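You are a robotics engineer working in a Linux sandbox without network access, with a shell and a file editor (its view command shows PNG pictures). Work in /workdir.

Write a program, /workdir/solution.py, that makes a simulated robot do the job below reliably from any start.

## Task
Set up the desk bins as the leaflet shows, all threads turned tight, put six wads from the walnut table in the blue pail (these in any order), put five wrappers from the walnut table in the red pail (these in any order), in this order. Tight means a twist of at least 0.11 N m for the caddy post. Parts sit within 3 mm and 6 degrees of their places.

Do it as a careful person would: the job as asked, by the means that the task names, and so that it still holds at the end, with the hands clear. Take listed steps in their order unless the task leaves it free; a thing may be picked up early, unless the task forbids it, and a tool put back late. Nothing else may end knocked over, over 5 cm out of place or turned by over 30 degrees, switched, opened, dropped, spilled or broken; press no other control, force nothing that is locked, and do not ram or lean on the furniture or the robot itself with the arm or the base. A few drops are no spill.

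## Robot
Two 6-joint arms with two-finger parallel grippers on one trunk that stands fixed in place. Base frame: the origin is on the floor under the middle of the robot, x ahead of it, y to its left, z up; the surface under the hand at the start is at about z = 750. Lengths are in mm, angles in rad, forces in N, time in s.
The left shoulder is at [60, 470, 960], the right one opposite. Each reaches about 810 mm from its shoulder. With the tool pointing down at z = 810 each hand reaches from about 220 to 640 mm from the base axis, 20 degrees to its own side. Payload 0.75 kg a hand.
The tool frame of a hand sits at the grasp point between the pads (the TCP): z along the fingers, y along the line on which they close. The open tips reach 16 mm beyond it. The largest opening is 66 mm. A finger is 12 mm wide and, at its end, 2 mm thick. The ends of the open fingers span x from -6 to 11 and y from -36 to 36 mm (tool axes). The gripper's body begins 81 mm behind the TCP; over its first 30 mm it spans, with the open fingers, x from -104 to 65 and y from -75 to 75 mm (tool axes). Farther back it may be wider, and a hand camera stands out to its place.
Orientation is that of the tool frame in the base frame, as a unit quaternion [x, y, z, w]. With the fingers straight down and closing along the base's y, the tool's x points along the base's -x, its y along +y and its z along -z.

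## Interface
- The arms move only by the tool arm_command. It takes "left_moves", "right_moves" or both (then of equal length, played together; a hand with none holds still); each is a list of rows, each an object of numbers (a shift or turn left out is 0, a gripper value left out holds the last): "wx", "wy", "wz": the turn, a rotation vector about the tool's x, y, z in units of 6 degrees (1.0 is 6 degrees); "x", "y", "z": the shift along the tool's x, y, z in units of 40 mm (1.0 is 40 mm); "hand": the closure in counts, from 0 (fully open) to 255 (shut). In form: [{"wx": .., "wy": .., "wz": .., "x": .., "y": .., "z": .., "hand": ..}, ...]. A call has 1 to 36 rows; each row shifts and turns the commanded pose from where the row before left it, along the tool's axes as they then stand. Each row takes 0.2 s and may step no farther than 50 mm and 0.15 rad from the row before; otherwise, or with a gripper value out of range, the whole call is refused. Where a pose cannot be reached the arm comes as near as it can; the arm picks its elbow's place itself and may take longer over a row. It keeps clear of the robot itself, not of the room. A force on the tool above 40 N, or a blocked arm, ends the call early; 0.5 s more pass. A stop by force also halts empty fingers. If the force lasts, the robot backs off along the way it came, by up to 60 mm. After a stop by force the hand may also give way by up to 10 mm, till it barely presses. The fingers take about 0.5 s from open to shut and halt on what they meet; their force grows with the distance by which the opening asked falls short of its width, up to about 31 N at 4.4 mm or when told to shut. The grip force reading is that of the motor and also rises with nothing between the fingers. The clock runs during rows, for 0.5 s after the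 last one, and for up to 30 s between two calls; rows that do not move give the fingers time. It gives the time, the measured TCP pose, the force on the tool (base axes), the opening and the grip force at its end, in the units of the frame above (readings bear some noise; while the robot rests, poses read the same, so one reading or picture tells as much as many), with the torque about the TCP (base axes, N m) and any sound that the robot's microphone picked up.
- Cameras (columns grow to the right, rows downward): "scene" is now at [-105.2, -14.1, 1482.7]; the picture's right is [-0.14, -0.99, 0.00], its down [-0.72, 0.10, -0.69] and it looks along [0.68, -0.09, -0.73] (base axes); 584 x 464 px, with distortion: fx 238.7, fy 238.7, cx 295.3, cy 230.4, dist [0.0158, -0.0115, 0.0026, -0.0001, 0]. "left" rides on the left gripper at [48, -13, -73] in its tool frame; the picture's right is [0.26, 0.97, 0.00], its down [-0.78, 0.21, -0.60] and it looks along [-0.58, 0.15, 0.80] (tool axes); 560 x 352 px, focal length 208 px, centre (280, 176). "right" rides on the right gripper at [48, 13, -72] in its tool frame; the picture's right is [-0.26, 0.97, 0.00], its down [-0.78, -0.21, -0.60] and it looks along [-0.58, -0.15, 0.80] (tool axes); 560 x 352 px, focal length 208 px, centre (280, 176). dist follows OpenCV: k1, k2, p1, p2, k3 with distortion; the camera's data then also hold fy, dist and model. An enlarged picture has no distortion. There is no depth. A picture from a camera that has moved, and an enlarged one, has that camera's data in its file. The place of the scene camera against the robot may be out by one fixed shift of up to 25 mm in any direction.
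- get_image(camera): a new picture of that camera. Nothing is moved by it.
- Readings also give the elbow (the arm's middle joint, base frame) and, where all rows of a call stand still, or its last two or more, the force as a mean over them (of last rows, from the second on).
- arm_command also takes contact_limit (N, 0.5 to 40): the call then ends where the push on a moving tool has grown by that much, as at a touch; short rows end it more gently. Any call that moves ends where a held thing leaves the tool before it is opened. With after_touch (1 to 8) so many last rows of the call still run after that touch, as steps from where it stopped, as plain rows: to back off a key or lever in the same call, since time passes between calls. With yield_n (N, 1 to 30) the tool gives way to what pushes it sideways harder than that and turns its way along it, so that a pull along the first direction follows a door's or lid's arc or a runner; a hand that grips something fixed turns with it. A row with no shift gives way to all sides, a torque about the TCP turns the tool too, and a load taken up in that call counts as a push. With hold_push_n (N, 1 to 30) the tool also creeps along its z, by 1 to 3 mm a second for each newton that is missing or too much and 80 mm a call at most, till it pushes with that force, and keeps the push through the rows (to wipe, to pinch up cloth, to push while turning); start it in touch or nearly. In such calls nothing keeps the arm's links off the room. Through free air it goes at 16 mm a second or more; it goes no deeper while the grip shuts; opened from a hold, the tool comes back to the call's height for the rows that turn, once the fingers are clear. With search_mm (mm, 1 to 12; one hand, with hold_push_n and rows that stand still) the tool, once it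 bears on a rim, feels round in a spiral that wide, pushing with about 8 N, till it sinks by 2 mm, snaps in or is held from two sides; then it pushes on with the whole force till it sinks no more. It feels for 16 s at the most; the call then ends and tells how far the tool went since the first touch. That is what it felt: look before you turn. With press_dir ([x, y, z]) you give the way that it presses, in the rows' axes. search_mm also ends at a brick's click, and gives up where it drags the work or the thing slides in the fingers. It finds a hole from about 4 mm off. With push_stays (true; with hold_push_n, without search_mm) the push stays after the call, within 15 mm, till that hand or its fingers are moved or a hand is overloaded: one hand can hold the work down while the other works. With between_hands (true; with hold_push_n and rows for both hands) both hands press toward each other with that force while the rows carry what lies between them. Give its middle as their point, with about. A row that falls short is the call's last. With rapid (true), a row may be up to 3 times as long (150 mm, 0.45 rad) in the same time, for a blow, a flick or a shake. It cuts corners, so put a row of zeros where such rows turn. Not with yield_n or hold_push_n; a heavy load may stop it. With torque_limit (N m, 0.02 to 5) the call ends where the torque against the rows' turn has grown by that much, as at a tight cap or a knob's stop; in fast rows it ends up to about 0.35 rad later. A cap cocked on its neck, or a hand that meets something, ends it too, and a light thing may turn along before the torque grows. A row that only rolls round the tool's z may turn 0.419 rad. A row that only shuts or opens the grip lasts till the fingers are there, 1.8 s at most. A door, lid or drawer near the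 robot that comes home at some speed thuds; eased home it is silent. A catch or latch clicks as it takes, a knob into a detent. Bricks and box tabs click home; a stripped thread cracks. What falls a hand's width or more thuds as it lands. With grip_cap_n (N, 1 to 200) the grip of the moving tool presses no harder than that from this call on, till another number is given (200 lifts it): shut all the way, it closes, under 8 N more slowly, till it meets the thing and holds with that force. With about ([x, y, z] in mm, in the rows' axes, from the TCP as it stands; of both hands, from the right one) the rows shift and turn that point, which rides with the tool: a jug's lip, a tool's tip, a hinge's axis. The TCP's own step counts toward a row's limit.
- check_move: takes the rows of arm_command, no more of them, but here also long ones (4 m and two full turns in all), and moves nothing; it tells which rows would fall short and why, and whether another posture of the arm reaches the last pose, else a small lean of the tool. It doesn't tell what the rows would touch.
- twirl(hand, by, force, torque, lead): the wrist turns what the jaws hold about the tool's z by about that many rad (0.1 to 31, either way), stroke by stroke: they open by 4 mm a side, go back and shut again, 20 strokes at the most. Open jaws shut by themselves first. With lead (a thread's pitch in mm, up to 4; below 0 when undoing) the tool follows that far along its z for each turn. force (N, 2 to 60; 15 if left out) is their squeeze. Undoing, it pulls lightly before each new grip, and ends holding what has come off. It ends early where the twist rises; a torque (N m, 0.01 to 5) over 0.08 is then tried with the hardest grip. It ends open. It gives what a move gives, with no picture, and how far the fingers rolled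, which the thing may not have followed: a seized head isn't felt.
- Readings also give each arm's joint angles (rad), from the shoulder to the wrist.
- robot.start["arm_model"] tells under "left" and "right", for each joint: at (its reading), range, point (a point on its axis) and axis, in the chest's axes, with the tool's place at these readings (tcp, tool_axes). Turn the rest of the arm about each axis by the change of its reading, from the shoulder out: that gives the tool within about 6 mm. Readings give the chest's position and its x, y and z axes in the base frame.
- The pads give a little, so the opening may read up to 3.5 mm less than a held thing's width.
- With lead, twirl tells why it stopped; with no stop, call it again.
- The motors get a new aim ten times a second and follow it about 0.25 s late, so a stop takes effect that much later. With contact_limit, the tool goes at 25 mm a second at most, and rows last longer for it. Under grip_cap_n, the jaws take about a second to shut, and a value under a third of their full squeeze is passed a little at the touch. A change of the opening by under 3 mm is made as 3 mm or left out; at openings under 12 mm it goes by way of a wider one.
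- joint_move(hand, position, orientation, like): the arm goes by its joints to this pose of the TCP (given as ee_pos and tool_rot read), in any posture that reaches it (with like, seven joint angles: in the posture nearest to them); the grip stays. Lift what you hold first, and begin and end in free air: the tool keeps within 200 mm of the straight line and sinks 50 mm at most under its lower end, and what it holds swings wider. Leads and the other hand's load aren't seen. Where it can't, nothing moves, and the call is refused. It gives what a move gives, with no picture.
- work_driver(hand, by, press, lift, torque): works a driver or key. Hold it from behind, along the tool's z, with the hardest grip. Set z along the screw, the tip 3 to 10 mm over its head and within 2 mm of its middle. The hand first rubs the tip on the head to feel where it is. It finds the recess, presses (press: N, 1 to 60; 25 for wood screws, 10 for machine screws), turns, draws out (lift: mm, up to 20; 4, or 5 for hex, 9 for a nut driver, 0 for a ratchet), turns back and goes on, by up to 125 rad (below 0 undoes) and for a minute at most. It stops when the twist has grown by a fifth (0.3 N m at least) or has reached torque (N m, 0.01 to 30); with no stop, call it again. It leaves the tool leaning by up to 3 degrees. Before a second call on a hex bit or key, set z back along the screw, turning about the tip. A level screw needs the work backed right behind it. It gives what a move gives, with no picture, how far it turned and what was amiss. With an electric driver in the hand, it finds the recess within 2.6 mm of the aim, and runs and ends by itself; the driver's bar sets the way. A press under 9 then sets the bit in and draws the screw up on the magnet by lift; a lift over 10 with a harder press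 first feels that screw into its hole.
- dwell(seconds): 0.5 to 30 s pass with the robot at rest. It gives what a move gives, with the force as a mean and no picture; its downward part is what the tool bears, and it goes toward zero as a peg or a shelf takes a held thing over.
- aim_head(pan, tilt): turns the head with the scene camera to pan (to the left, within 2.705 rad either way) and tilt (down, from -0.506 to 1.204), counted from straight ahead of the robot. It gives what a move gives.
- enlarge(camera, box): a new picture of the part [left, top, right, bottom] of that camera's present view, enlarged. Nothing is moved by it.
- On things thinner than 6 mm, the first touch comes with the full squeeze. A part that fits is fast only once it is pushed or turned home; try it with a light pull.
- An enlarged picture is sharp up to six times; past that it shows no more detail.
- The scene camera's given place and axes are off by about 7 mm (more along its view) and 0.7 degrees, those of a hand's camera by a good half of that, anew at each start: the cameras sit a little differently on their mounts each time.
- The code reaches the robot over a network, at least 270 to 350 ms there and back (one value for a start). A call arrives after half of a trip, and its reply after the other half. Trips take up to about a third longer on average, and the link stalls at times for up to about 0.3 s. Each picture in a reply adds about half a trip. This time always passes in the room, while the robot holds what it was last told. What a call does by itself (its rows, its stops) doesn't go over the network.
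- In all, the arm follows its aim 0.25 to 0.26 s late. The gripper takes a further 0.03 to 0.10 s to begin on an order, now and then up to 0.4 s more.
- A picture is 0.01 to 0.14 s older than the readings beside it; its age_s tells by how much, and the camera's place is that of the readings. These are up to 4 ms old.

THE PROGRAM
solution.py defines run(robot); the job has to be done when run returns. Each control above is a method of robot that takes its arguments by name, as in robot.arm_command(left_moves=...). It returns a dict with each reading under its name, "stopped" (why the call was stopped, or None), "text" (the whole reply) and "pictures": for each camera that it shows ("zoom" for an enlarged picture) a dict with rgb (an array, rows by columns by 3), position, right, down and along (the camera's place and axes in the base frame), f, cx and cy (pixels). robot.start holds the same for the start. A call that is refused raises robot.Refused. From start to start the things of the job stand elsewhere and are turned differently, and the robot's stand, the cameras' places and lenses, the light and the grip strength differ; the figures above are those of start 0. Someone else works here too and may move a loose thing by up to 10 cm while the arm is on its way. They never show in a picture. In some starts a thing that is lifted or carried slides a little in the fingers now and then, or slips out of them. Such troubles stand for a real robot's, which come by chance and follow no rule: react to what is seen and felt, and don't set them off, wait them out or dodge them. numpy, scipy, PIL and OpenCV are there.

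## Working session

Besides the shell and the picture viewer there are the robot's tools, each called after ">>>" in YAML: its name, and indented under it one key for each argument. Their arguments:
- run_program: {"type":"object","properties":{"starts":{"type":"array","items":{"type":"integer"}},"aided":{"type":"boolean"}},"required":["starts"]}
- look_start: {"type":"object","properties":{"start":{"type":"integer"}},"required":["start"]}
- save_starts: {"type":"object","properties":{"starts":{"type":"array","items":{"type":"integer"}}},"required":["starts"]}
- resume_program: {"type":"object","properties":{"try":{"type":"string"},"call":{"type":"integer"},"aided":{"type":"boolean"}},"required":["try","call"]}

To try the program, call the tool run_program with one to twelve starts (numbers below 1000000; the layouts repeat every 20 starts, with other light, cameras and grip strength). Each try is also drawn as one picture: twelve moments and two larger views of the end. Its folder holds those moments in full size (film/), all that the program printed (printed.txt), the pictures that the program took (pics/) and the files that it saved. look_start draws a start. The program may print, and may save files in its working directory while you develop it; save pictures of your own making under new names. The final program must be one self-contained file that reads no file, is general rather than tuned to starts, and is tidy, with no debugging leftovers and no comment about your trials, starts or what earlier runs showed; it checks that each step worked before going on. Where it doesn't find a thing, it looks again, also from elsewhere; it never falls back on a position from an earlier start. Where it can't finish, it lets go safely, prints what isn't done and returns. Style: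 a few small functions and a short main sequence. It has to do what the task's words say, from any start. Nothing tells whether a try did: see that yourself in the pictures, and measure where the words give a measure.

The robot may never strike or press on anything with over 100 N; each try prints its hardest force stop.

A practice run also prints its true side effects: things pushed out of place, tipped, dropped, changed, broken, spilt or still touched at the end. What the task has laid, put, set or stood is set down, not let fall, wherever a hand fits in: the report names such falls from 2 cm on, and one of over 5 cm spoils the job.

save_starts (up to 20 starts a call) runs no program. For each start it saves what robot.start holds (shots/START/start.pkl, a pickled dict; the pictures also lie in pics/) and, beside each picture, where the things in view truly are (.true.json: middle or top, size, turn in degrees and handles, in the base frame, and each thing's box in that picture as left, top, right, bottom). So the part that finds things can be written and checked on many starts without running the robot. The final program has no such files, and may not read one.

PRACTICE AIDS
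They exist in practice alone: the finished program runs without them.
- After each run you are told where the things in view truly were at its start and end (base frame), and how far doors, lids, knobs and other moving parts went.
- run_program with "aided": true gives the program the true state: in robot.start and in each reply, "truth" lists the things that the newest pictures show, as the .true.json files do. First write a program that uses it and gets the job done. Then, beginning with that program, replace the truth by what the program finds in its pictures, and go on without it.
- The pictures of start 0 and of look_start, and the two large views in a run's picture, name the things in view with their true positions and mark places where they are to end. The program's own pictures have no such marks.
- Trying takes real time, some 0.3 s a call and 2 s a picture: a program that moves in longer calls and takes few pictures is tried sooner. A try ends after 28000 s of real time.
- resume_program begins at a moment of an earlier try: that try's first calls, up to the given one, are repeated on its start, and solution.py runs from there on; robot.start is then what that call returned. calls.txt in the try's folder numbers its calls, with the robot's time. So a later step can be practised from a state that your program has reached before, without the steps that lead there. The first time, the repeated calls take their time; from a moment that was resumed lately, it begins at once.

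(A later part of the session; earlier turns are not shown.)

```bash
cd /workdir && cat src/10_geometry* src/20_shapes*
```

```text
"""Assembles the desk bins after their leaflet, then sorts the litter into them.

Lengths are in mm and angles in rad. Poses are 4x4 matrices in the base frame, with the table at
z = TABLE. The scene camera and both arms are first calibrated on the caddy, whose shape is known.
"""
import contextlib
import itertools
from dataclasses import dataclass, replace

import cv2
import numpy as np
from scipy.optimize import least_squares
from scipy.spatial.transform import Rotation

TABLE = 750.0
DEG = np.pi / 180
X, Y, Z = 0, 1, 2
inverse = np.linalg.inv


class Trouble(Exception):
    """A step has not worked."""


# ---------------------------------------------------------------- geometry

def unit(vectors):
    return vectors / (np.linalg.norm(vectors, axis=-1, keepdims=True) + 1e-12)


def wrap(angle):
    return (angle + np.pi) % (2 * np.pi) - np.pi


def slide(x=0.0, y=0.0, z=0.0):
    """A shift; arrays give a stack of poses."""
    shift = np.stack(np.broadcast_arrays(x, y, z), -1)
    pose = np.tile(np.eye(4), shift.shape[:-1] + (1, 1))
    pose[..., :3, 3] = shift
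    return pose


def spin(axis, angle):
    """A turn about X, Y or Z; an array gives a stack of poses."""
    i, j = (axis + 1) % 3, (axis + 2) % 3
    pose = np.tile(np.eye(4), np.shape(angle) + (1, 1))
    pose[..., i, i] = pose[..., j, j] = np.cos(angle)
    pose[..., j, i] = np.sin(angle)
    pose[..., i, j] = -np.sin(angle)
    return pose


def frame(origin, axes):
    pose = slide(*origin)
    pose[:3, :3] = Rotation.from_matrix(axes).as_matrix()
    return pose


def nudged(pose, change):
    """The pose shifted by change[:3] and turned about its origin by the rotation vector change[3:]."""
    return frame(pose[:3, 3] + change[:3], Rotation.from_rotvec(change[3:]).as_matrix() @ pose[:3, :3])


def change_between(start, end):
    turn = Rotation.from_matrix(end[..., :3, :3] @ np.swapaxes(start[..., :3, :3], -1, -2))
    return np.concatenate([end[..., :3, 3] - start[..., :3, 3], turn.as_rotvec()], -1)


def apply(pose, points):
    return np.asarray(points, float) @ np.swapaxes(pose[..., :3, :3], -1, -2) + (
        pose[:3, 3] if pose.ndim == 2 else pose[..., None, :3, 3])


def on_table(x, y, yaw=0.0, lift=0.0):
    return slide(x, y, TABLE + lift) @ spin(Z, yaw)


def yaw_of(pose):
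    return np.arctan2(pose[1, 0], pose[0, 0])


def tilt_of(pose):
    return np.arccos(np.clip(pose[2, 2], -1, 1))


def distance(a, b):
    return np.linalg.norm(a[..., :2, 3] - b[..., :2, 3], axis=-1)


def circle(radius, z, x=0.0, y=0.0, count=72):
    angle = np.linspace(0, 2 * np.pi, count, endpoint=False)
    return np.stack([x + radius * np.cos(angle), y + radius * np.sin(angle), np.full(count, z)], 1)


def lathe(*profile, x=0.0, y=0.0):
    return np.vstack([circle(radius, z, x, y) for radius, z in profile])


def block(*axes):
    """All points that take one value from each axis."""
    return np.array(list(itertools.product(*axes)), float)


# ---------------------------------------------------------------- the parts of the kit

@dataclass(eq=False)
class Piece:
    """A convex piece of one colour, given by its corners.

    A flat piece with a window shows within that window, where no later piece hides it.
    The colour 'lit' stands for a grey top that is lighter than the wall below its edge.
    """
    colour: str
    corners: np.ndarray
    window: np.ndarray = None
    hole: bool = False

    def above(self, level):
        return np.maximum(self.corners, [-np.inf, -np.inf, level])


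@dataclass(eq=False)
class Part:
    """Its frame lies in the middle of its foot, with z up and -y to its front.

    Tubes (x, y, middle radius, half thickness, bottom, top) are the room that a hand has to leave it.
    The lowest mm of it, up to sunk, may be hidden by what it stands in.
    """
    name: str
    pieces: list
    tubes: list
    radius: float
    height: float
    sunk: float = 0.0
    yaws: tuple = (0.0,)

    @property
    def colour(self):
        return self.pieces[0].colour

    @property
    def corners(self):
        return np.vstack([piece.corners for piece in self.pieces])

    @property
    def round(self):
        return all(x == y == 0 for x, y, *_ in self.tubes)


WELL_X, WELL_Y, WELL_TOP, SLOT_Y, SLOT_TOP, PLATE = 80.0, 14.0, 30.0, -60.2, 21.7, 8.0


def with_lit_top(corners):
    return [Piece('grey', corners), Piece('lit', corners[corners[:, 2] == corners[:, 2].max()], window=corners)]


def caddy_pieces():
    pieces = with_lit_top(np.vstack([lathe((14.8, 0), (14.8, PLATE), x=x, y=y) for x in (-135, 135) for y in (-58.8, 58.8)]))
    for x in (-WELL_X, WELL_X):
        pieces += with_lit_top(block((x - 40, x + 40), (SLOT_Y - 7.5, SLOT_Y + 7.5), (PLATE, SLOT_TOP)))
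    for colour, x in (('blue', -WELL_X), ('red', WELL_X)):
        pieces += with_lit_top(lathe((56.8, PLATE), (56.8, WELL_TOP), x=x, y=WELL_Y))
        pieces.append(Piece(colour, circle(30, PLATE + 0.4, x, WELL_Y), window=circle(51, WELL_TOP, x, WELL_Y)))
    return pieces


def caddy_tubes():
    tubes = [(x, y, 0, 42, 0, PLATE) for x in (-112, -56, 0, 56, 112) for y in (-36, 36)] + [(0, WELL_Y, 0, 5, 0, 30)]
    for x in (-WELL_X, WELL_X):
        tubes += [(x, WELL_Y, 54.5, 2.5, 0, 30)] + [(x + along, SLOT_Y, 0, 8, 0, 22) for along in (-33, -16, 0, 16, 33)]
    return tubes


def pail(colour):
    tubes = [(0, 0, 50.5, 2, 0, 45), (0, 0, 53.5, 2, 45, 85), (0, 0, 56.2, 1.8, 85, 120)]
    return Part(f'{colour} pail', [Piece(colour, lathe((46, 0), (49, 2.7), (58, 120)))], tubes, 58, 120)


def ring(colour):
    pieces = [Piece(colour, lathe((62.8, 0), (62.8, 10.3), (61, 15.5))),
              Piece(colour, circle(52.4, 15), window=circle(58, 0), hole=True)]
    return Part(f'{colour} ring', pieces, [(0, 0, 57.7, 5.3, 0, 16)], 63, 16)


def sign(colour):
    return Part(f'{colour} sign', [Piece(colour, block((-34.8, 34.8), (-2, 2), (0, 41.8)))],
                [(x, 0, 0, 2, 0, 42) for x in np.linspace(-33, 33, 9)], 35, 42, 22, tuple(np.arange(-180, 0, 10) * DEG))


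def scrap(name):
    """A piece of litter; its x is its long way."""
    length, width, height = (45, 36, 26) if name == 'wad' else (66, 40, 20)
    tubes = [(x * (length - width) / 2, 0, 0, width / 2, 0, height) for x in (-1, 1)]
    corners = block((-length / 2, length / 2), (-width / 2, width / 2), (0, height))
    return Part(name, [Piece('any', corners)], tubes, length / 2 + 3, height)


CADDY = Part('caddy', caddy_pieces(), caddy_tubes(), 165, 30, PLATE - 0.5)
POST = Part('post', [Piece('grey', lathe((11.2, 0), (11.2, 139))), Piece('grey', lathe((6, 139), (6, 151)))],
            [(0, 0, 0, 11.5, 0, 152)], 12, 152, 50)
KNOB = Part('knob', [Piece('orange', lathe((20, 18), (20, 27), (19, 29.3), (14, 32), (4, 34))),
                     Piece('orange', lathe((14, 0), (14, 18)))], [(0, 0, 0, 14, 0, 18), (0, 0, 0, 20, 18, 34)], 20, 34)
BLUE_PAIL, RED_PAIL = pail('blue'), pail('red')
YELLOW_RING, GREEN_RING = ring('yellow'), ring('green')
BLUE_SIGN, RED_SIGN = SIGNS = sign('blue'), sign('red')
RACK = Part('rack', [Piece('any', block((-52, 52), (-52, 58), (0, 29)))],
            [(x, y, 0, 30, 0, 29) for x in (-24, 24) for y in (-24, 28)], 75, 29)
RACK_FLOOR = 8.0
OWL = ((-5, 52, 13, 11, 1), (-13.3, 74.5, 9, 9.5, 1), (0.8, 74.5, 9, 9.5, 1),  # belly and eyes: degrees from the pail's front,
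       (-13, 75, 4, 4.5, 0.4), (0.2, 75, 4, 4.5, 0.4))  # height, half width, half height, paleness
SEATS = {POST: slide(0, WELL_Y, 16), KNOB: slide(0, WELL_Y, 156),
         BLUE_PAIL: slide(-WELL_X, WELL_Y, PLATE), RED_PAIL: slide(WELL_X, WELL_Y, PLATE),
         YELLOW_RING: slide(-WELL_X, WELL_Y, 116), GREEN_RING: slide(WELL_X, WELL_Y, 116),
         BLUE_SIGN: slide(-WELL_X, SLOT_Y, PLATE), RED_SIGN: slide(WELL_X, SLOT_Y, PLATE)}


def hidden_foot(part):
    """How much of a part's foot may be hidden when it is in its seat."""
    return max(WELL_TOP - SEATS[part][2, 3], 0)


def assembly(mounted):
    """The caddy and the parts on it as one shape."""
    pieces = [Piece(piece.colour, apply(SEATS[part], piece.corners)) for part in SEATS if part in mounted
               for piece in part.pieces if not piece.hole]
    return replace(CADDY, pieces=CADDY.pieces + pieces)
```

```bash
cd /workdir && cat src/30_vision*
```

```text
# ---------------------------------------------------------------- seeing

HUES = {'red': (-5, 14, 0.42), 'orange': (25, 11, 0.58), 'yellow': (54, 16, 0.35),
        'green': (130, 35, 0.25), 'blue': (217, 18, 0.45)}  # hue, its spread, least saturation
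ON_TABLE = np.array([30, 30, 0.01, 1e-5, 1e-5, 0.3])  # how far a pose may differ from its guess
AHEAD = np.array([5, 0.01, 0.01, 1e-5, 1e-5, 1e-5])
FREE = np.array([30, 30, 30, 0.3, 0.3, 0.3])


class View:
    """A picture and the pose of its camera; hidden marks the pixels that show the robot's fingers."""

    def __init__(self, picture, pose):
        self.rgb = cv2.GaussianBlur(picture['rgb'].astype(np.float32), (0, 0), 0.9)
        self.hsv = cv2.cvtColor(self.rgb, cv2.COLOR_RGB2HSV)
        self.f, self.centre, self.pose = picture['f'], np.array([picture['cx'], picture['cy']]) - 0.5, pose
        self.hidden = np.zeros(self.rgb.shape[:2], np.uint8)
        self.masks = {}

    def project(self, points):
        local = (points - self.pose[:3, 3]) @ self.pose[:3, :3]
        return self.centre + self.f * local[..., :2] / np.maximum(local[..., 2:], 5)

    def at_height(self, pixels, z):
        ray = np.insert((np.asarray(pixels) - self.centre) / self.f, 2, 1, axis=-1) @ self.pose[:3, :3].T
        return self.pose[:3, 3] + ray * (z - self.pose[2, 3]) / np.minimum(ray[..., 2:], -0.05)

    def scale(self, points):
        """Pixels to the mm."""
        return self.f / np.maximum((points - self.pose[:3, 3]) @ self.pose[:3, 2], 5)

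    def mask(self, colour):
        if colour not in self.masks:
            hue, saturation, value = cv2.split(self.hsv)
            if colour == 'any':
                mask = value >= 0
            elif colour in ('grey', 'lit'):
                mask = (saturation < 0.42) & (self.rgb[..., 0] - self.rgb[..., 2] < 0.08 * value + 1)
            else:
                middle, spread, least = HUES[colour]
                mask = (abs((hue - middle + 180) % 360 - 180) < spread) & (saturation > least) & (value > 14)
            self.masks[colour] = (mask & (self.hidden == 0)).astype(np.uint8)
        return self.masks[colour]

    def cover(self, points, image=None, value=1):
        """Paints the convex hull of the points."""
        image = np.zeros_like(self.hidden) if image is None else image
        hull = cv2.convexHull(np.clip(self.project(points) * 16, -1e6, 1e6).round().astype(np.int32))
        return cv2.fillConvexPoly(image, hull, value, shift=4)

    def silhouette(self, part, pose, colour=None, above=0):
        image = np.zeros_like(self.hidden)
        for piece in (piece for piece in part.pieces if piece.colour != 'lit'):
            area = self.cover(apply(pose, piece.above(above)))
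            if piece.window is not None:
                area &= self.cover(apply(pose, piece.window))
            image[area > 0] = not piece.hole and colour in (None, piece.colour)
        return image


def sample(image, pixels, outside=0):
    pixels = pixels.astype(np.float32)
    return cv2.remap(image, pixels[..., 0], pixels[..., 1], cv2.INTER_LINEAR, borderValue=outside)


def depth_in(hull, pixels):
    """How far the pixels lie inside a convex polygon."""
    along = unit(np.roll(hull, -1, 0) - hull)
    inward = np.stack([-along[:, 1], along[:, 0]], 1)
    return (pixels @ inward.T - (hull * inward).sum(1)).min(1)


def hull_of(view, points):
    pixels = view.project(points)
    order = cv2.convexHull(pixels.astype(np.float32), returnPoints=False)[:, 0]
    return order, pixels[order]


def outline(view, part, pose):
    """For each piece: its colour, the points on its visible outline and their outward normals in the picture."""
    hulls = {piece: hull_of(view, apply(pose, piece.corners)) for piece in part.pieces}
    for index, (piece, (order, hull)) in enumerate(hulls.items()):
        steps = np.roll(hull, -1, 0) - hull
        ends = np.cumsum(np.linalg.norm(steps, axis=1))
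        places = np.interp(np.linspace(0, ends[-1], int(np.clip(ends[-1] / 5, 24, 160)), endpoint=False),
                           np.r_[0, ends], np.arange(len(ends) + 1))
        side = places.astype(int)
        corners = piece.corners[order]
        points = corners[side] + (np.roll(corners, -1, 0) - corners)[side] * (places - side)[:, None]
        normals = unit(np.stack([steps[side, 1], -steps[side, 0]], 1))
        pixels = view.project(apply(pose, points))
        seen = points[:, 2] >= part.sunk
        if piece.window is None:
            covers = [cover for other, (_, cover) in hulls.items() if other is not piece and other.window is None]
        else:
            seen &= depth_in(hull_of(view, apply(pose, piece.window))[1], pixels) > 2
            covers = [hull_of(view, apply(pose, other.above(points[0, 2])))[1] for other in part.pieces[index:]
                      if other.window is None and other.corners[:, 2].max() > points[0, 2] + 1]
        for cover in covers:
            seen &= depth_in(cover, pixels) < -1
        if seen.any():
            yield piece.colour, points[seen], normals[seen] * (-1 if piece.hole else 1)


def find_edges(view, colour, pixels, normals, reach):
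    """Seeks the edge of a colour along each normal; gives where it is, whether it was found, and whether it is in view."""
    offsets = np.arange(-reach - 3, reach + 3.1, 0.5)
    line = pixels[:, None] + normals[:, None] * offsets[:, None]
    across = 1.5 * np.stack([-normals[:, 1], normals[:, 0]], 1)[:, None]
    rgb = sum(sample(view.rgb, line + k * across) for k in (-1, 0, 1)) / 3
    steps, inside = rgb[:, 5:-7] - rgb[:, 7:-5], sample(view.mask(colour).astype(np.float32), line)
    slope = steps.mean(2) if colour == 'lit' else np.linalg.norm(steps, axis=2)
    apart = 1 if colour == 'lit' else 1 - 0.8 * inside[:, 12:]
    free = sample((view.hidden == 0).astype(np.float32), line) > 0.99
    free = free[:, :-12] & free[:, 12:] & free[:, 6:-6]
    offsets = offsets[6:-6]
    score = slope * inside[:, :-12] * apart * free * np.exp(-0.5 * (offsets / reach) ** 2)
    score = score[:, 1:-1] * (slope[:, 1:-1] >= np.maximum(slope[:, :-2], slope[:, 2:]))
    best, rows = score.argmax(1) + 1, np.arange(len(pixels))
    before, peak, after = (slope[rows, best + k] for k in (-1, 0, 1))
    offset = offsets[best] + 0.25 * (before - after) / np.minimum(before - 2 * peak + after, -1e-6)
    return pixels + normals * offset[:, None], score.max(1) > 0.5, free[:, len(offsets) // 2]


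def fit(sights, guess, spread, reaches=(7, 4, 2, 1.2), edges=outline):
    """Draws the outline of a shape onto the edges in the pictures; sights are pairs of a view and the shape.

    Gives the pose and the share of the visible outline that lies on an edge.
    """
    pose, share = guess, 0.0
    if getattr(sights[0][1], 'round', False):
        spread = np.r_[spread[:5], 1e-5]
    for reach in reaches:
        matches, in_view = [], 0
        for view, shape in sights:
            for colour, points, normals in edges(view, shape, pose):
                placed = apply(pose, points)
                span = float(np.clip(reach * np.median(view.scale(placed)), 2, 40))
                targets, found, free = find_edges(view, colour, view.project(placed), normals, span)
                matches.append((view, points[found], normals[found], targets[found], span))
                in_view += free.sum()
        for _ in range(4):
            normal, gradient, close = np.diag(spread ** -2.0), change_between(pose, guess) / spread ** 2, 0
            for view, points, normals, targets, span in matches:
                placed = apply(pose, points)
                pixels, scale = view.project(placed), view.scale(placed)
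                miss = ((targets - pixels) * normals).sum(1)
                outward = -((pixels - view.centre) * normals).sum(1) / view.f
                pull = np.column_stack([normals, outward]) @ view.pose[:3, :3].T * scale[:, None]
                rows = np.hstack([pull, np.cross(placed - pose[:3, 3], pull)])
                weight = 0.3 / (1 + (miss / max(0.7, span / 4)) ** 2)
                normal += rows.T @ (rows * weight[:, None])
                gradient += rows.T @ (weight * miss)
                close += (abs(miss) < np.maximum(1.2, 0.7 * scale)).sum()
            pose = nudged(pose, np.linalg.solve(normal, gradient))
            share = close / max(in_view, 30)
    return pose, share


def best_shift(view, part, pose, slack):
    """Slides the part's silhouette over the mask of its colour; gives the best score and the pose there."""
    middle = apply(pose, [0, 0, part.height / 2])
    margin = int(np.clip(5 * view.scale(middle), 2, 12))
    shape, whole = view.silhouette(part, pose, part.colour, part.sunk), view.silhouette(part, pose, part.colour)
    around = cv2.dilate(shape, np.ones((2 * margin + 1,) * 2, np.uint8))
    if shape.sum() < 20:
        return -1.0, pose
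    x, y, width, height = cv2.boundingRect(around)
    around &= 1 - whole
    template = (shape / shape.sum() - 0.7 * around / max(around.sum(), 1))[y:y + height, x:x + width]
    pad = int(slack * view.scale(middle)) + 1
    mask = np.pad(view.mask(part.colour), pad)[y:y + height + 2 * pad, x:x + width + 2 * pad]
    scores = cv2.matchTemplate(mask.astype(np.float32), template.astype(np.float32), cv2.TM_CCORR)
    _, score, _, peak = cv2.minMaxLoc(scores)
    moved = view.at_height(view.project(middle) + np.array(peak) - pad, middle[2])
    return score, slide(*(moved - middle)) @ pose


def blobs(view, mask, z, least_area):
    """The middles, at height z, of the mask's patches that are at least so large (mm^2)."""
    _, _, stats, middles = cv2.connectedComponentsWithStats(mask)
    points = view.at_height(middles[1:], z)
    return points[stats[1:, cv2.CC_STAT_AREA] > least_area * view.scale(points) ** 2]


def search(view, part, guesses, slack):
    """The best match of a part near any of the guessed poses, and its score."""
    score, pose = max((best_shift(view, part, guess, slack) for guess in guesses), key=lambda found: found[0], default=(-1, None))
    return (score, pose) if pose is None else best_shift(view, part, pose, 15)


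def match(view, part, guess):
    """The pose of a part that is at the guess or near it; else None."""
    pose, share = fit([(view, part)], guess, ON_TABLE)
    if share < 0.6:
        pose, share = fit([(view, part)], search(view, part, [guess], 35)[1], ON_TABLE)
    return pose if share > 0.5 else None


def find_owl(view, pose):
    """The pose of a pail with the yaw that its owl shows; None where the owl does not face the camera."""
    facing = on_table(*pose[:2, 3], np.arctan2(*(view.pose - pose)[1::-1, 3]) + np.pi / 2, pose[2, 3] - TABLE)
    degrees, z = np.meshgrid(np.arange(-75, 75.1, 0.5), np.arange(36, 92.0))
    wall = (48.8 + 0.077 * z)[..., None] * np.stack([np.sin(degrees * DEG), -np.cos(degrees * DEG), 0 * z], -1)
    rgb = sample(view.rgb, view.project(apply(facing, wall + z[..., None] * [0, 0, 1]))) + 1
    pattern = np.zeros(z.shape, np.float32)
    for middle, height, half_width, half_height, pale in OWL:
        pattern[np.hypot((degrees - middle) / half_width, (z - height) / half_height) < 1] = pale
    pattern = cv2.GaussianBlur(pattern, (0, 0), 1.5)[:, abs(degrees[0] + 5) < 18.1]
    scores = cv2.matchTemplate(rgb.min(2) / rgb.max(2), pattern, cv2.TM_CCOEFF_NORMED)[0]
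    return facing @ spin(Z, (degrees[0, scores.argmax()] + 23) * DEG) if scores.max() > 0.6 else None


def stitch(tiles):
    """One picture from enlarged pictures that share a camera."""
    f = tiles[0]['f']
    corners = np.array([(np.array(corner) - [tile['cx'], tile['cy']]) * f / tile['f']
                        for tile in tiles for corner in ((0, 0), tile['rgb'].shape[1::-1])])
    cx, cy = -corners.min(0)
    rgb = np.zeros((*np.ptp(corners, axis=0).astype(int)[::-1], 3), np.uint8)
    for tile in tiles:
        k = f / tile['f']
        warp = np.array([[k, 0, cx - 0.5 - k * (tile['cx'] - 0.5)], [0, k, cy - 0.5 - k * (tile['cy'] - 0.5)]])
        cv2.warpAffine(tile['rgb'], warp, rgb.shape[1::-1], rgb, borderMode=cv2.BORDER_TRANSPARENT)
    return dict(tiles[0], rgb=rgb, cx=cx, cy=cy)


def disc(diameter):
    return cv2.getStructuringElement(cv2.MORPH_ELLIPSE, (int(diameter) | 1,) * 2)


class TableMap:
    """A view redrawn as from straight above, at the height of the litter, without the parts that are known."""

    def __init__(self, view, xs, ys, known, whole_table=False):
        self.eye, self.cell = view.pose[:3, 3], 1.5 if whole_table else 0.5
        grid = np.meshgrid(np.arange(*xs, self.cell), np.arange(*ys, self.cell), [TABLE + 12], indexing='ij')
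        self.points = np.stack(grid, -1)[:, :, 0]
        pixels = view.project(self.points)
        blur = 0.4 * self.cell * view.scale(self.points.mean((0, 1)))
        colour = np.log(8 + sample(cv2.GaussianBlur(view.rgb, (0, 0), blur) if blur > 0.8 else view.rgb, pixels))
        covered = view.hidden | (view.hsv[..., 2] < 0.5)
        for part, pose in known.items():
            covered |= view.silhouette(part, pose)
        self.open = 1 - cv2.dilate(sample(covered, pixels, 1), self.disc(13 if whole_table else 7))
        if whole_table:
            self.open &= self.between_edges(colour)
        self.light = colour.mean(2)
        grain = abs(self.light - cv2.GaussianBlur(self.light, (0, 0), 2.5))
        self.rough = (cv2.GaussianBlur(grain, (0, 0), 2) > (0.04 if whole_table else 0.03)) & self.open
        self.yellow = sample(view.mask('yellow'), pixels)
        self.bare = self.open & (1 - cv2.morphologyEx(self.rough, cv2.MORPH_OPEN, self.disc(10)))

    def disc(self, diameter):
        return disc(diameter / self.cell)

    def between_edges(self, colour):
        """Marks the columns between the table's left and right edge."""
        ys = self.points[0, :, 1]
        steps = np.linalg.norm(np.roll(colour, 4, 1) - np.roll(colour, -4, 1), axis=2)
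        edges = ys[np.ma.median(np.ma.array(steps, mask=self.open == 0), axis=0).filled(1) > 0.13]
        return (ys > max(edges[edges < -430], default=-np.inf)) & (ys < min(edges[edges > 430], default=np.inf))

    def leaflet(self):
        """Points on the largest patterned thing at the back of the table."""
        behind = (self.points[..., 0] > 640) & (abs(self.points[..., 1]) < 470)
        _, labels, stats, _ = cv2.connectedComponentsWithStats(self.rough & behind)
        cells = labels == 1 + np.argmax(np.r_[stats[1:, cv2.CC_STAT_AREA], 0])
        return self.points[cells & (cells.sum() > 2500)][:, :2]

    def litter(self):
        """The kind and pose of each crumpled thing."""
        solid = cv2.morphologyEx(self.rough | self.yellow & self.open, cv2.MORPH_CLOSE, self.disc(8))
        count, labels = cv2.connectedComponents(cv2.morphologyEx(solid, cv2.MORPH_OPEN, self.disc(19)))
        for label in range(1, count):
            patch = labels == label
            around = self.light[(cv2.dilate(patch.astype(np.uint8), self.disc(22)) > patch) & (self.open > 0)]
            for cells in self.split(np.argwhere(patch)):
                points, yellow, light = (layer[tuple(cells.T)] for layer in (self.points, self.yellow, self.light))
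                middle = points.mean(0)
                smear = 5 * (middle - self.eye)[:2] / (middle - self.eye)[2]
                sizes, axes = np.linalg.eigh(np.cov(points[:, :2].T) - np.outer(smear, smear))
                pale = len(around) and np.percentile(light, 85) > np.median(around) + 0.05
                if len(cells) * self.cell ** 2 > 600 and sizes[1] < 28 ** 2 and (pale or yellow.mean() > 0.22):
                    yield 'wrapper' if yellow.mean() > 0.22 else 'wad', on_table(*middle[:2], np.arctan2(axes[1, 1], axes[0, 1]))

    def split(self, cells):
        """Parts a patch that is as large as two or three things."""
        count = int(len(cells) * self.cell ** 2 / 2400 + 0.4)
        if not 2 <= count <= 4:
            return [cells]
        labels = cv2.kmeans(cells.astype(np.float32), count, None, (cv2.TERM_CRITERIA_MAX_ITER, 20, 0), 3, cv2.KMEANS_PP_CENTERS)[1]
        return [cells[labels[:, 0] == k] for k in range(count)]

    def bare_spots(self, radius):
        """Places with nothing but table for that far round."""
        room = cv2.distanceTransform(np.pad(self.bare.astype(np.uint8), 1), cv2.DIST_L2, 5)[1:-1, 1:-1] * self.cell
        return self.points[::14, ::14][room[::14, ::14] > radius][:, :2]
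```

```bash
cd /workdir && cat src/40_arm* src/50_bench*
```

```text
# ---------------------------------------------------------------- the arms

UPPER_ARM, FOREARM, HAND = 305.9, 300.0, 199.7
JOINT_AXES = (Z, Y, Y, Z, Y, Z)
LOWEST = np.array([-2.2, -1.2, 0.36, -2.4, 0.25, -3.04])
HIGHEST = np.array([2.2, 1.39, 2.6, 2.4, 2.10, 3.04])
DOWN = spin(Y, np.pi)
STICTION = np.array([0.16, 0.7, 0.4, 0.16, 0.22, 0.18]) * DEG  # how far each joint trails its command
STIFFNESS = np.array([61, 252, 240, 47, 135, 30]) * 1000  # N mm/rad
SWAY = np.outer([-2.2, 2, -1.8, 1.6, -1.4, 1.2, -1, 0.8, -0.6, 0.4, 0], STICTION * [1, 1, -1, 1, 1, 1])
ERROR_SPREAD = np.r_[np.array([0.7, 0.7, 0.9, 2.5, 2.5, 3.5]) * DEG,  # offsets of the joints
                     12, 12, 10, 0.5 * DEG, 0.5 * DEG,  # place of the shoulder
                     0.4, 0.4, 0.8, 0.2 * DEG, 0.2 * DEG, 0.2 * DEG]  # place of the camera
FINGER = np.array([(16, -3.5, 8, 0, 2), (-20, -14, 16, 3, 18), (-47, -26, 26, 5, 28), (-80, -26, 26, 5, 28)])  # z, xs, ys
HAND_BOXES = (((-20, 35), (-75, 75), (-115, -79)), ((35, 65), (-38, 38), (-105, -72)),
              ((-104, -20), (-38, 38), (-160, -105)), ((-38, 38), (-38, 38), (-200, -115)))


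def joint_frames(angles):
    """The frames of the six joints and of the tool, seen from the shoulder."""
    frames, pose = [], np.eye(4)
    for k, (axis, length) in enumerate(zip(JOINT_AXES, (0, UPPER_ARM, FOREARM, 0, 0, HAND))):
        frames.append(pose @ spin(axis, angles[..., k]))
        pose = frames[-1] @ slide(z=length)
    return frames + [pose]


def joint_angles(tool, least_bend=0.0):
    """The angles that give the tool this pose, seen from the shoulder; a stretched arm where it is too far."""
    x, y, z = np.moveaxis(tool[..., :3, 3] - HAND * tool[..., :3, 2], -1, 0)
    bend = np.arccos(np.clip((x * x + y * y + z * z - UPPER_ARM ** 2 - FOREARM ** 2) / (2 * UPPER_ARM * FOREARM), -1, 1))
    swing, bend = np.arctan2(y, x), np.maximum(bend, least_bend)
    lift = np.arctan2(np.hypot(x, y), z) - np.arctan2(FOREARM * np.sin(bend), UPPER_ARM + FOREARM * np.cos(bend))
    wrist = spin(Y, -lift - bend) @ spin(Z, -swing) @ tool
    return np.stack([swing, lift, bend, np.arctan2(wrist[..., 1, 2], wrist[..., 0, 2]),
                     np.arccos(np.clip(wrist[..., 2, 2], -1, 1)), np.arctan2(wrist[..., 2, 1], -wrist[..., 2, 0])], -1)


def droop(angles):
    """How far the arm's weight pulls each joint from its command."""
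    outreach = np.linalg.norm(joint_frames(angles)[-1][..., :2, 3], axis=-1)
    return (np.array([0, 0.1, 0.35, 0, 0, 0]) + np.multiply.outer(outreach, [0, 0.0019, 0, 0, 0, 0])) * DEG


def leeway(angles):
    """How far the joints are from the nearest end of their ranges."""
    return np.minimum(angles - LOWEST, HIGHEST - angles).min(-1)


def paced(aims, speed):
    """Joint angles along a path through the aims, for each row of at most so many mm."""
    aims = np.vstack([np.linspace(a, b, 2 + int(abs(b - a).max() / 0.02))[:-1] for a, b in zip(aims, aims[1:])] + [aims[-1]])
    poses = joint_frames(aims)[-1]
    steps = change_between(poses[:-1], poses[1:])
    spent = np.cumsum(np.maximum(np.linalg.norm(steps[:, :3], axis=1) / speed, np.linalg.norm(steps[:, 3:], axis=1) / 0.14))
    marks = np.linspace(0, spent[-1], 2 + int(spent[-1]))[1:]
    return np.stack([np.interp(marks, np.r_[0, spent], column) for column in aims.T], 1)


def finger_points(opening, side, depths=(16, 9, 2, -6, -14, -23, -34, -47, -63, -80)):
    sections = np.stack([np.interp(np.negative(depths), -FINGER[:, 0], column) for column in FINGER.T], 1)
    points = np.vstack([block((left, (left + right) / 2, right), (inner, outer), (z,)) for z, left, right, inner, outer in sections])
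    return (points + [0, opening / 2, 0]) * [1, side, 1]


def finger_edges(view, opening, pose):
    """The outline of the fingertips in the hand's camera; pose is that of the tool, taken about the camera."""
    lines = (((13.9, 13.7, -11), (8.85, 2.8, 14.2), 12), ((6.6, 0, 16), (-2, 0, 16), 6), ((-1.8, 0.07, 14.2), (-13.9, 3.4, -20), 12))
    for (start, end, count), side in itertools.product(lines, (1, -1)):
        points = (np.linspace(start, end, count) + [0, opening / 2, 0]) * [1, side, 1] - view.pose[:3, 3]
        along = unit(np.gradient(view.project(apply(pose, points)), axis=0))
        yield 'any', points, along @ [[0, 1], [-1, 0]]


def camera_pose(picture):
    return frame(picture['position'], np.stack([picture['right'], picture['down'], picture['along']], 1))


def zoom(robot, camera, wide, pixels, margin=8):
    """An enlarged picture that holds these pixels of the camera's wide view."""
    size = np.array(wide.rgb.shape[1::-1], float)
    pixels = np.clip(pixels + 0.5, 0, size)
    extent = size * np.clip(((np.ptp(pixels, axis=0) + 2 * margin) / size).max(), 0.07, 1)
    corner = np.clip((pixels.min(0) + pixels.max(0) - extent) / 2, 0, size - extent)
    return robot.enlarge(camera=camera, box=[*map(float, corner), *map(float, corner + extent)])['pictures']['zoom']


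class Arm:
    """Moves an arm to true poses, making up for its calibrated errors and for the friction in its joints."""

    def __init__(self, robot, side):
        self.robot, self.side, self.sign = robot, side, 1 if side == 'left' else -1
        self.shoulder = slide(60, 470 * self.sign, 960)
        self.given_mount = frame((48.1, -12.7 * self.sign, -72.7), np.transpose(
            [[0.256 * self.sign, 0.9666, 0], [-0.7755, 0.2054 * self.sign, -0.597], [-0.5772, 0.1528 * self.sign, 0.8022]]))
        self.mount = self.given_mount
        self.wide = View(robot.start['pictures'][side], self.mount)
        self.error, self.sightings = np.zeros(len(ERROR_SPREAD)), []
        self.home = joint_angles(slide(220, 50 * self.sign, 120) @ DOWN)
        self.load, self.load_pose = None, None  # the part in the hand and its pose in the tool's frame
        self.snapped = False
        self.read(robot.start)
        self.aim, self.trim = self.angles - droop(self.angles), np.zeros(6)  # the command, and what it needs beyond the droop

    def read(self, reply):
        tool = frame(reply[f'{self.side}_ee_pos'], Rotation.from_quat(reply[f'{self.side}_tool_rot']).as_matrix())
        self.angles = joint_angles(inverse(self.shoulder) @ tool)
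        self.opening, self.force = reply[f'{self.side}_grip_width'], np.array(reply[f'{self.side}_contact_force'])
        self.twist = reply[f'{self.side}_wrist_torque'][Z]
        self.snapped |= 'snap' in str(reply.get('heard'))
        return reply

    def true_frames(self, angles, error=None):
        error = self.error if error is None else error
        base = nudged(self.shoulder, np.r_[error[6:11], 0])
        return [base @ pose for pose in joint_frames(angles + error[:6])]

    def angles_for(self, pose, least_bend=0.0):
        base = nudged(self.shoulder, np.r_[self.error[6:11], 0])
        return joint_angles(inverse(base) @ pose, least_bend) - self.error[:6]

    def bearing(self, pose):
        return np.arctan2(pose[..., 1, 3] - self.shoulder[1, 3], pose[..., 0, 3] - self.shoulder[0, 3])

    @property
    def pose(self):
        return self.true_frames(self.angles)[-1]

    def command(self, rows, **options):
        return self.read(self.robot.arm_command(**{f'{self.side}_moves': rows}, **options))

    def send(self, aims, **options):
        """Runs the command through these joint angles, one to a row; gives why it was stopped, or None."""
        poses = joint_frames(np.vstack([self.aim, aims]))[-1]
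        steps = change_between(np.eye(4), inverse(poses[:-1]) @ poses[1:]) / np.repeat([40, 6 * DEG], 3)
        rows = [dict(zip(('x', 'y', 'z', 'wx', 'wy', 'wz'), map(float, step))) for step in steps]
        for first in range(0, len(rows), 36):
            reply = self.command(rows[first:first + 36], **options)
            if reply['stopped'] or 'out of reach' in reply['text']:
                self.aim = self.angles - droop(self.angles) + self.trim
                return reply['stopped'] or 'out of reach'
        self.aim = aims[-1]
        return None

    def give(self, push):
        """How far the joints give when the tool pushes straight down with this force."""
        *joints, tool = self.true_frames(self.angles)
        levers = [np.cross(joint[:3, axis], tool[:3, 3] - joint[:3, 3])[Z] for joint, axis in zip(joints, JOINT_AXES)]
        return -push * np.array(levers) / STIFFNESS

    def follow(self, path, speed=40, push=0.0, **options):
        """Moves through a list of joint angles at so many mm a row; the command leads each joint by its friction."""
        path = np.vstack([self.angles, path])
        lead = self.trim - droop(path[1:]) + STICTION * np.tanh(np.diff(path, axis=0) / (0.1 * DEG)) + self.give(push)
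        aims = np.vstack([self.aim, np.stack([path[:-1] + lead, path[1:] + lead], 1).reshape(-1, 6)])
        return self.send(paced(aims, speed), **options)

    def line(self, start, end):
        """The joint angles along the straight line between two poses, or as near to it as the arm reaches."""
        change = change_between(start, end)
        count = 2 + int(max(np.linalg.norm(change[:3]) / 20, np.linalg.norm(change[3:]) / 0.15))
        return self.angles_for(np.array([nudged(start, change * share) for share in np.linspace(0, 1, count)]), LOWEST[2] - 0.06)

    def go(self, pose, speed=15, **options):
        return self.follow(self.line(self.pose, pose)[1:], speed, **options)

    def settle(self, pose, tolerance=0.9, tries=3):
        """Corrects the command until the tool has come to this pose; a fading sway frees the joints from their friction."""
        goal = self.angles_for(pose, LOWEST[2] - 0.06)
        for _ in range(tries):
            off = change_between(self.pose, pose)
            if max(*abs(off[:3] / [1, 1, 2]), 100 * np.linalg.norm(off[3:])) < tolerance or self.send(goal - droop(goal) + self.trim + SWAY):
                break
            self.trim = self.trim + 0.7 * (goal - self.angles)

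    def press(self, force, rows, **options):
        """Runs the rows while the tool pushes straight down."""
        reply = self.command(rows, hold_push_n=force, press_dir=(-self.pose[2, :3]).tolist(), **options)
        self.aim = self.angles - droop(self.angles) + self.trim
        return reply

    def roll(self, angle, step, **options):
        """Turns the last joint alone to this angle, by so much a row."""
        aims = np.linspace(self.aim, np.r_[self.aim[:5], angle], 2 + int(abs(angle - self.aim[5]) / step))
        return self.send(np.vstack([aims[1:], aims[-1]]), **options)

    def relax(self):
        """Takes the command back to where the tool is, so that it presses on nothing."""
        self.send(paced(np.array([self.aim, self.angles - droop(self.angles) + self.trim]), 20))

    def grip(self, opening, **options):
        """Opens the fingers that far; 0 shuts them on what lies between."""
        if opening == 0 or abs(opening - self.opening) > 2:
            self.command([{'hand': float(np.interp(opening, (0, 19, 35, 50, 66), (255, 180, 120, 60, 0)))}], **options)
        return self.opening

    def rest_at(self, angles):
        """Ends a move with a joint move, after which the commanded pose is known again."""
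        tool = self.shoulder @ joint_frames(angles)[-1]
        with contextlib.suppress(self.robot.Refused):
            self.read(self.robot.joint_move(hand=self.side, position=tool[:3, 3].tolist(),
                                            orientation=Rotation.from_matrix(tool[:3, :3]).as_quat().tolist()))
            self.aim, self.trim = angles, np.zeros(6)

    def hide(self, view, whole_hand=False):
        """Marks where the fingers, or all of the hand, stand in a view."""
        for side in (1, -1):
            fingers = finger_points(self.opening - 1.6, side, (16, -20, -48)) * [1.1, 1.04, 1.03]
            view.cover(apply(self.pose, fingers), view.hidden)
        for box in HAND_BOXES if whole_hand else ():
            view.cover(apply(self.pose, block(*box)), view.hidden)
        return view

    def look(self, points):
        """An enlarged view of these points from the hand's camera."""
        picture = zoom(self.robot, self.side, self.wide, self.wide.project(apply(inverse(self.pose), points)))
        self.angles = joint_angles(inverse(self.shoulder) @ camera_pose(picture) @ inverse(self.given_mount))
        return self.hide(View(picture, self.pose @ nudged(self.mount, self.error[11:])))

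    def find_fingers(self):
        """Finds where the camera sits on the hand, from its pictures of the fingertips."""
        sights = []
        for opening in (36, 50, 66):
            self.grip(opening)
            picture = zoom(self.robot, self.side, self.wide, self.wide.project(block((-15, 20), (-46, 46), (-5, 16))))
            sights.append((View(picture, self.given_mount), self.opening))
        self.mount = fit_mount(sights, self.given_mount)

    def calibrate(self):
        """Fits the arm's errors to all sightings: joint angles, a landmark's pose in the camera and its true pose."""
        angles, seen, true = map(np.array, zip(*self.sightings))

        def misses(scaled):
            error = scaled * ERROR_SPREAD
            off = change_between(true, self.true_frames(angles, error)[-1] @ nudged(self.mount, error[11:]) @ seen)
            return np.r_[(off / [0.6, 0.6, 0.8, 0.3 * DEG, 0.3 * DEG, 0.15 * DEG]).ravel(), scaled]

        self.error = least_squares(misses, self.error / ERROR_SPREAD, loss='soft_l1', f_scale=1.5).x * ERROR_SPREAD


def fit_mount(sights, mount):
    guess = slide(*mount[:3, 3])
    shifts = block(*[np.arange(-11, 11.1)] * 3)
    scores = 0
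    for view, opening in sights:
        for _, points, normals in finger_edges(view, opening, guess):
            pixels = view.project(apply(guess, points[::2]) + shifts[:, None])
            step = sample(view.rgb, pixels + 4 * normals[::2]) - sample(view.rgb, pixels - 4 * normals[::2])
            scores = scores + np.minimum(np.linalg.norm(step, axis=2), 25).sum(1)
    found, share = fit(sights, slide(*shifts[scores.argmax()]) @ guess, np.repeat([3, 0.15 * DEG], 3), (1.5, 1, 0.6), finger_edges)
    return guess @ inverse(found) @ mount


# ---------------------------------------------------------------- what is where on the table

LOOSE = (BLUE_PAIL, RED_PAIL, YELLOW_RING, GREEN_RING, KNOB, RED_SIGN, BLUE_SIGN, POST)
TABLE_X, TABLE_Y = (205, 880), (-760, 760)


class Bench:
    """The robot, and the poses of all things as they were last seen."""

    def __init__(self, robot):
        self.robot = robot
        self.left, self.right = self.arms = Arm(robot, 'left'), Arm(robot, 'right')
        self.poses, self.mounted = {}, set()
        self.wide = self.map = None
        self.failures, self.chance = 0, np.random.default_rng(0)  # after a failure, other grips get their chance
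        self.leaflet = np.array([[TABLE_X[1], -100], [TABLE_X[1], 100], [TABLE_X[1] + 50, 0]])

    def aim_head(self):
        self.robot.aim_head(pan=0, tilt=0.85)
        picture = self.robot.get_image(camera='scene')['pictures']['scene']
        self.wide = View(picture, camera_pose(picture))

    def look(self, points, margin=4):
        """An enlarged view of these points from the scene camera."""
        return View(zoom(self.robot, 'scene', self.wide, self.wide.project(points), margin), self.wide.pose)

    def overview(self):
        pixels = self.wide.project(block(TABLE_X, TABLE_Y, (TABLE, TABLE + 20)))
        (left, top), (right, bottom) = np.clip([pixels.min(0), pixels.max(0)], 0, self.wide.rgb.shape[1::-1])
        cuts = np.linspace(left, right, 4)
        tiles = [zoom(self.robot, 'scene', self.wide, np.array([[a, top - 6], [b, bottom]]), 3) for a, b in zip(cuts, cuts[1:])]
        return View(stitch(tiles), self.wide.pose)

    def place_caddy(self, pose):
        self.poses[CADDY] = on_table(*pose[:2, 3], yaw_of(pose))
        self.poses.update({part: self.poses[CADDY] @ SEATS[part] for part in self.mounted})

    def shape(self, part):
        """The part as it shows now."""
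        if part is CADDY:
            return assembly(self.mounted)
        return replace(part, sunk=hidden_foot(part)) if part in self.mounted else part

    def find_caddy(self, view, spread=ON_TABLE):
        """The caddy's pose: near where it was, or else where its blue and its red side show."""
        shape = self.shape(CADDY)
        sides = (blobs(view, view.mask(part.colour), TABLE + (75 if part in self.mounted else PLATE), 900) for part in (BLUE_PAIL, RED_PAIL))
        guesses = [on_table(*(blue + red)[:2] / 2, np.arctan2(*(red - blue)[1::-1])) @ slide(y=-WELL_Y)
                   for blue, red in itertools.product(*sides) if abs(np.linalg.norm((red - blue)[:2]) - 2 * WELL_X) < 25]
        for guess in (self.poses.get(CADDY), search(view, shape, guesses, 20)[1]):
            if guess is not None:
                pose, share = fit([(self.look(apply(guess, shape.corners)), shape)], guess, spread, (10, 7, 4, 2, 1.2, 1.2))
                if share > 0.6:
                    return pose
        raise Trouble('the caddy is not to be seen')

    def find(self, part, view):
        """Seeks a loose part on the whole table; the colour of parts that were found before is passed over."""
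        lift = RACK_FLOOR if part.sunk else 0
        seeds = blobs(view, view.mask(part.colour), TABLE + lift + (part.height + part.sunk) / 2, 250)
        if part is POST and BLUE_SIGN in self.poses:
            seeds = np.vstack([seeds, apply(self.poses[BLUE_SIGN], [0, 35, 0])])
        seeds = [seed for seed in seeds if TABLE_X[0] < seed[0] < TABLE_X[1] and TABLE_Y[0] < seed[1] < TABLE_Y[1]]
        score, pose = search(view, part, [on_table(*seed[:2], yaw, lift) for seed in seeds for yaw in part.yaws], part.radius + 20)
        if score < 0.3:
            return None
        pose, share = fit([(view, part)], pose, ON_TABLE)
        return pose if share > 0.45 else None

    def survey(self):
        """Looks at the whole table and finds the loose parts and the litter anew."""
        view = self.overview()
        self.poses = {part: pose for part, pose in self.poses.items() if part in (CADDY, RACK)}
        self.place_caddy(self.find_caddy(view))
        for part in (*self.poses, *(part for part in LOOSE if part not in (*self.mounted, self.left.load, self.right.load))):
            pose = self.poses[part] if part in self.poses else self.find(part, view)
            if pose is not None:
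                self.poses[part] = pose
                if part is not RACK:
                    area = cv2.dilate(view.silhouette(part, pose, above=part.sunk), disc(5))
                    for colour in {piece.colour for piece in part.pieces}:
                        view.mask(colour)[area > 0] = 0
        for part, offset in ((BLUE_SIGN, 0), (RED_SIGN, 35)):
            if part in self.poses and part not in self.mounted:
                self.poses[RACK] = self.poses[part] @ slide(0, offset, -RACK_FLOOR)
        if BLUE_SIGN not in self.poses and RED_SIGN in self.poses and RED_SIGN not in self.mounted:
            self.poses[BLUE_SIGN] = self.poses[RACK] @ slide(z=RACK_FLOOR)  # hidden behind the red one
        self.map = TableMap(view, TABLE_X, TABLE_Y, self.poses, whole_table=True)
        self.leaflet = cv2.convexHull(np.vstack([self.leaflet, self.map.leaflet()]).astype(np.float32))[:, 0]
        self.note_litter(self.map)

    def note_litter(self, table_map):
        known = [self.poses[piece] for piece in self.litter('wad', 'wrapper')]
        for name, pose in table_map.litter():
            on_the_table = depth_in(self.leaflet, pose[None, :2, 3])[0] < -8 and TABLE_X[0] < pose[0, 3] < TABLE_X[1] - 60
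            if on_the_table and all(distance(pose, other) > 25 for other in known):
                self.poses[scrap(name)] = pose

    def kit(self):
        return {part: pose for part, pose in self.poses.items() if part in (CADDY, RACK, *LOOSE)}

    def room(self, changes=()):
        """The room as it is, or with some things elsewhere or, for None, gone."""
        return Room({part: pose for part, pose in {**self.poses, **dict(changes)}.items() if pose is not None}, self.leaflet)

    def arm_for(self, part):
        return self.left if part in (KNOB, BLUE_PAIL, YELLOW_RING) or part.name == 'wad' else self.right

    def litter(self, *names):
        return [part for part in self.poses if part.name in names]
```

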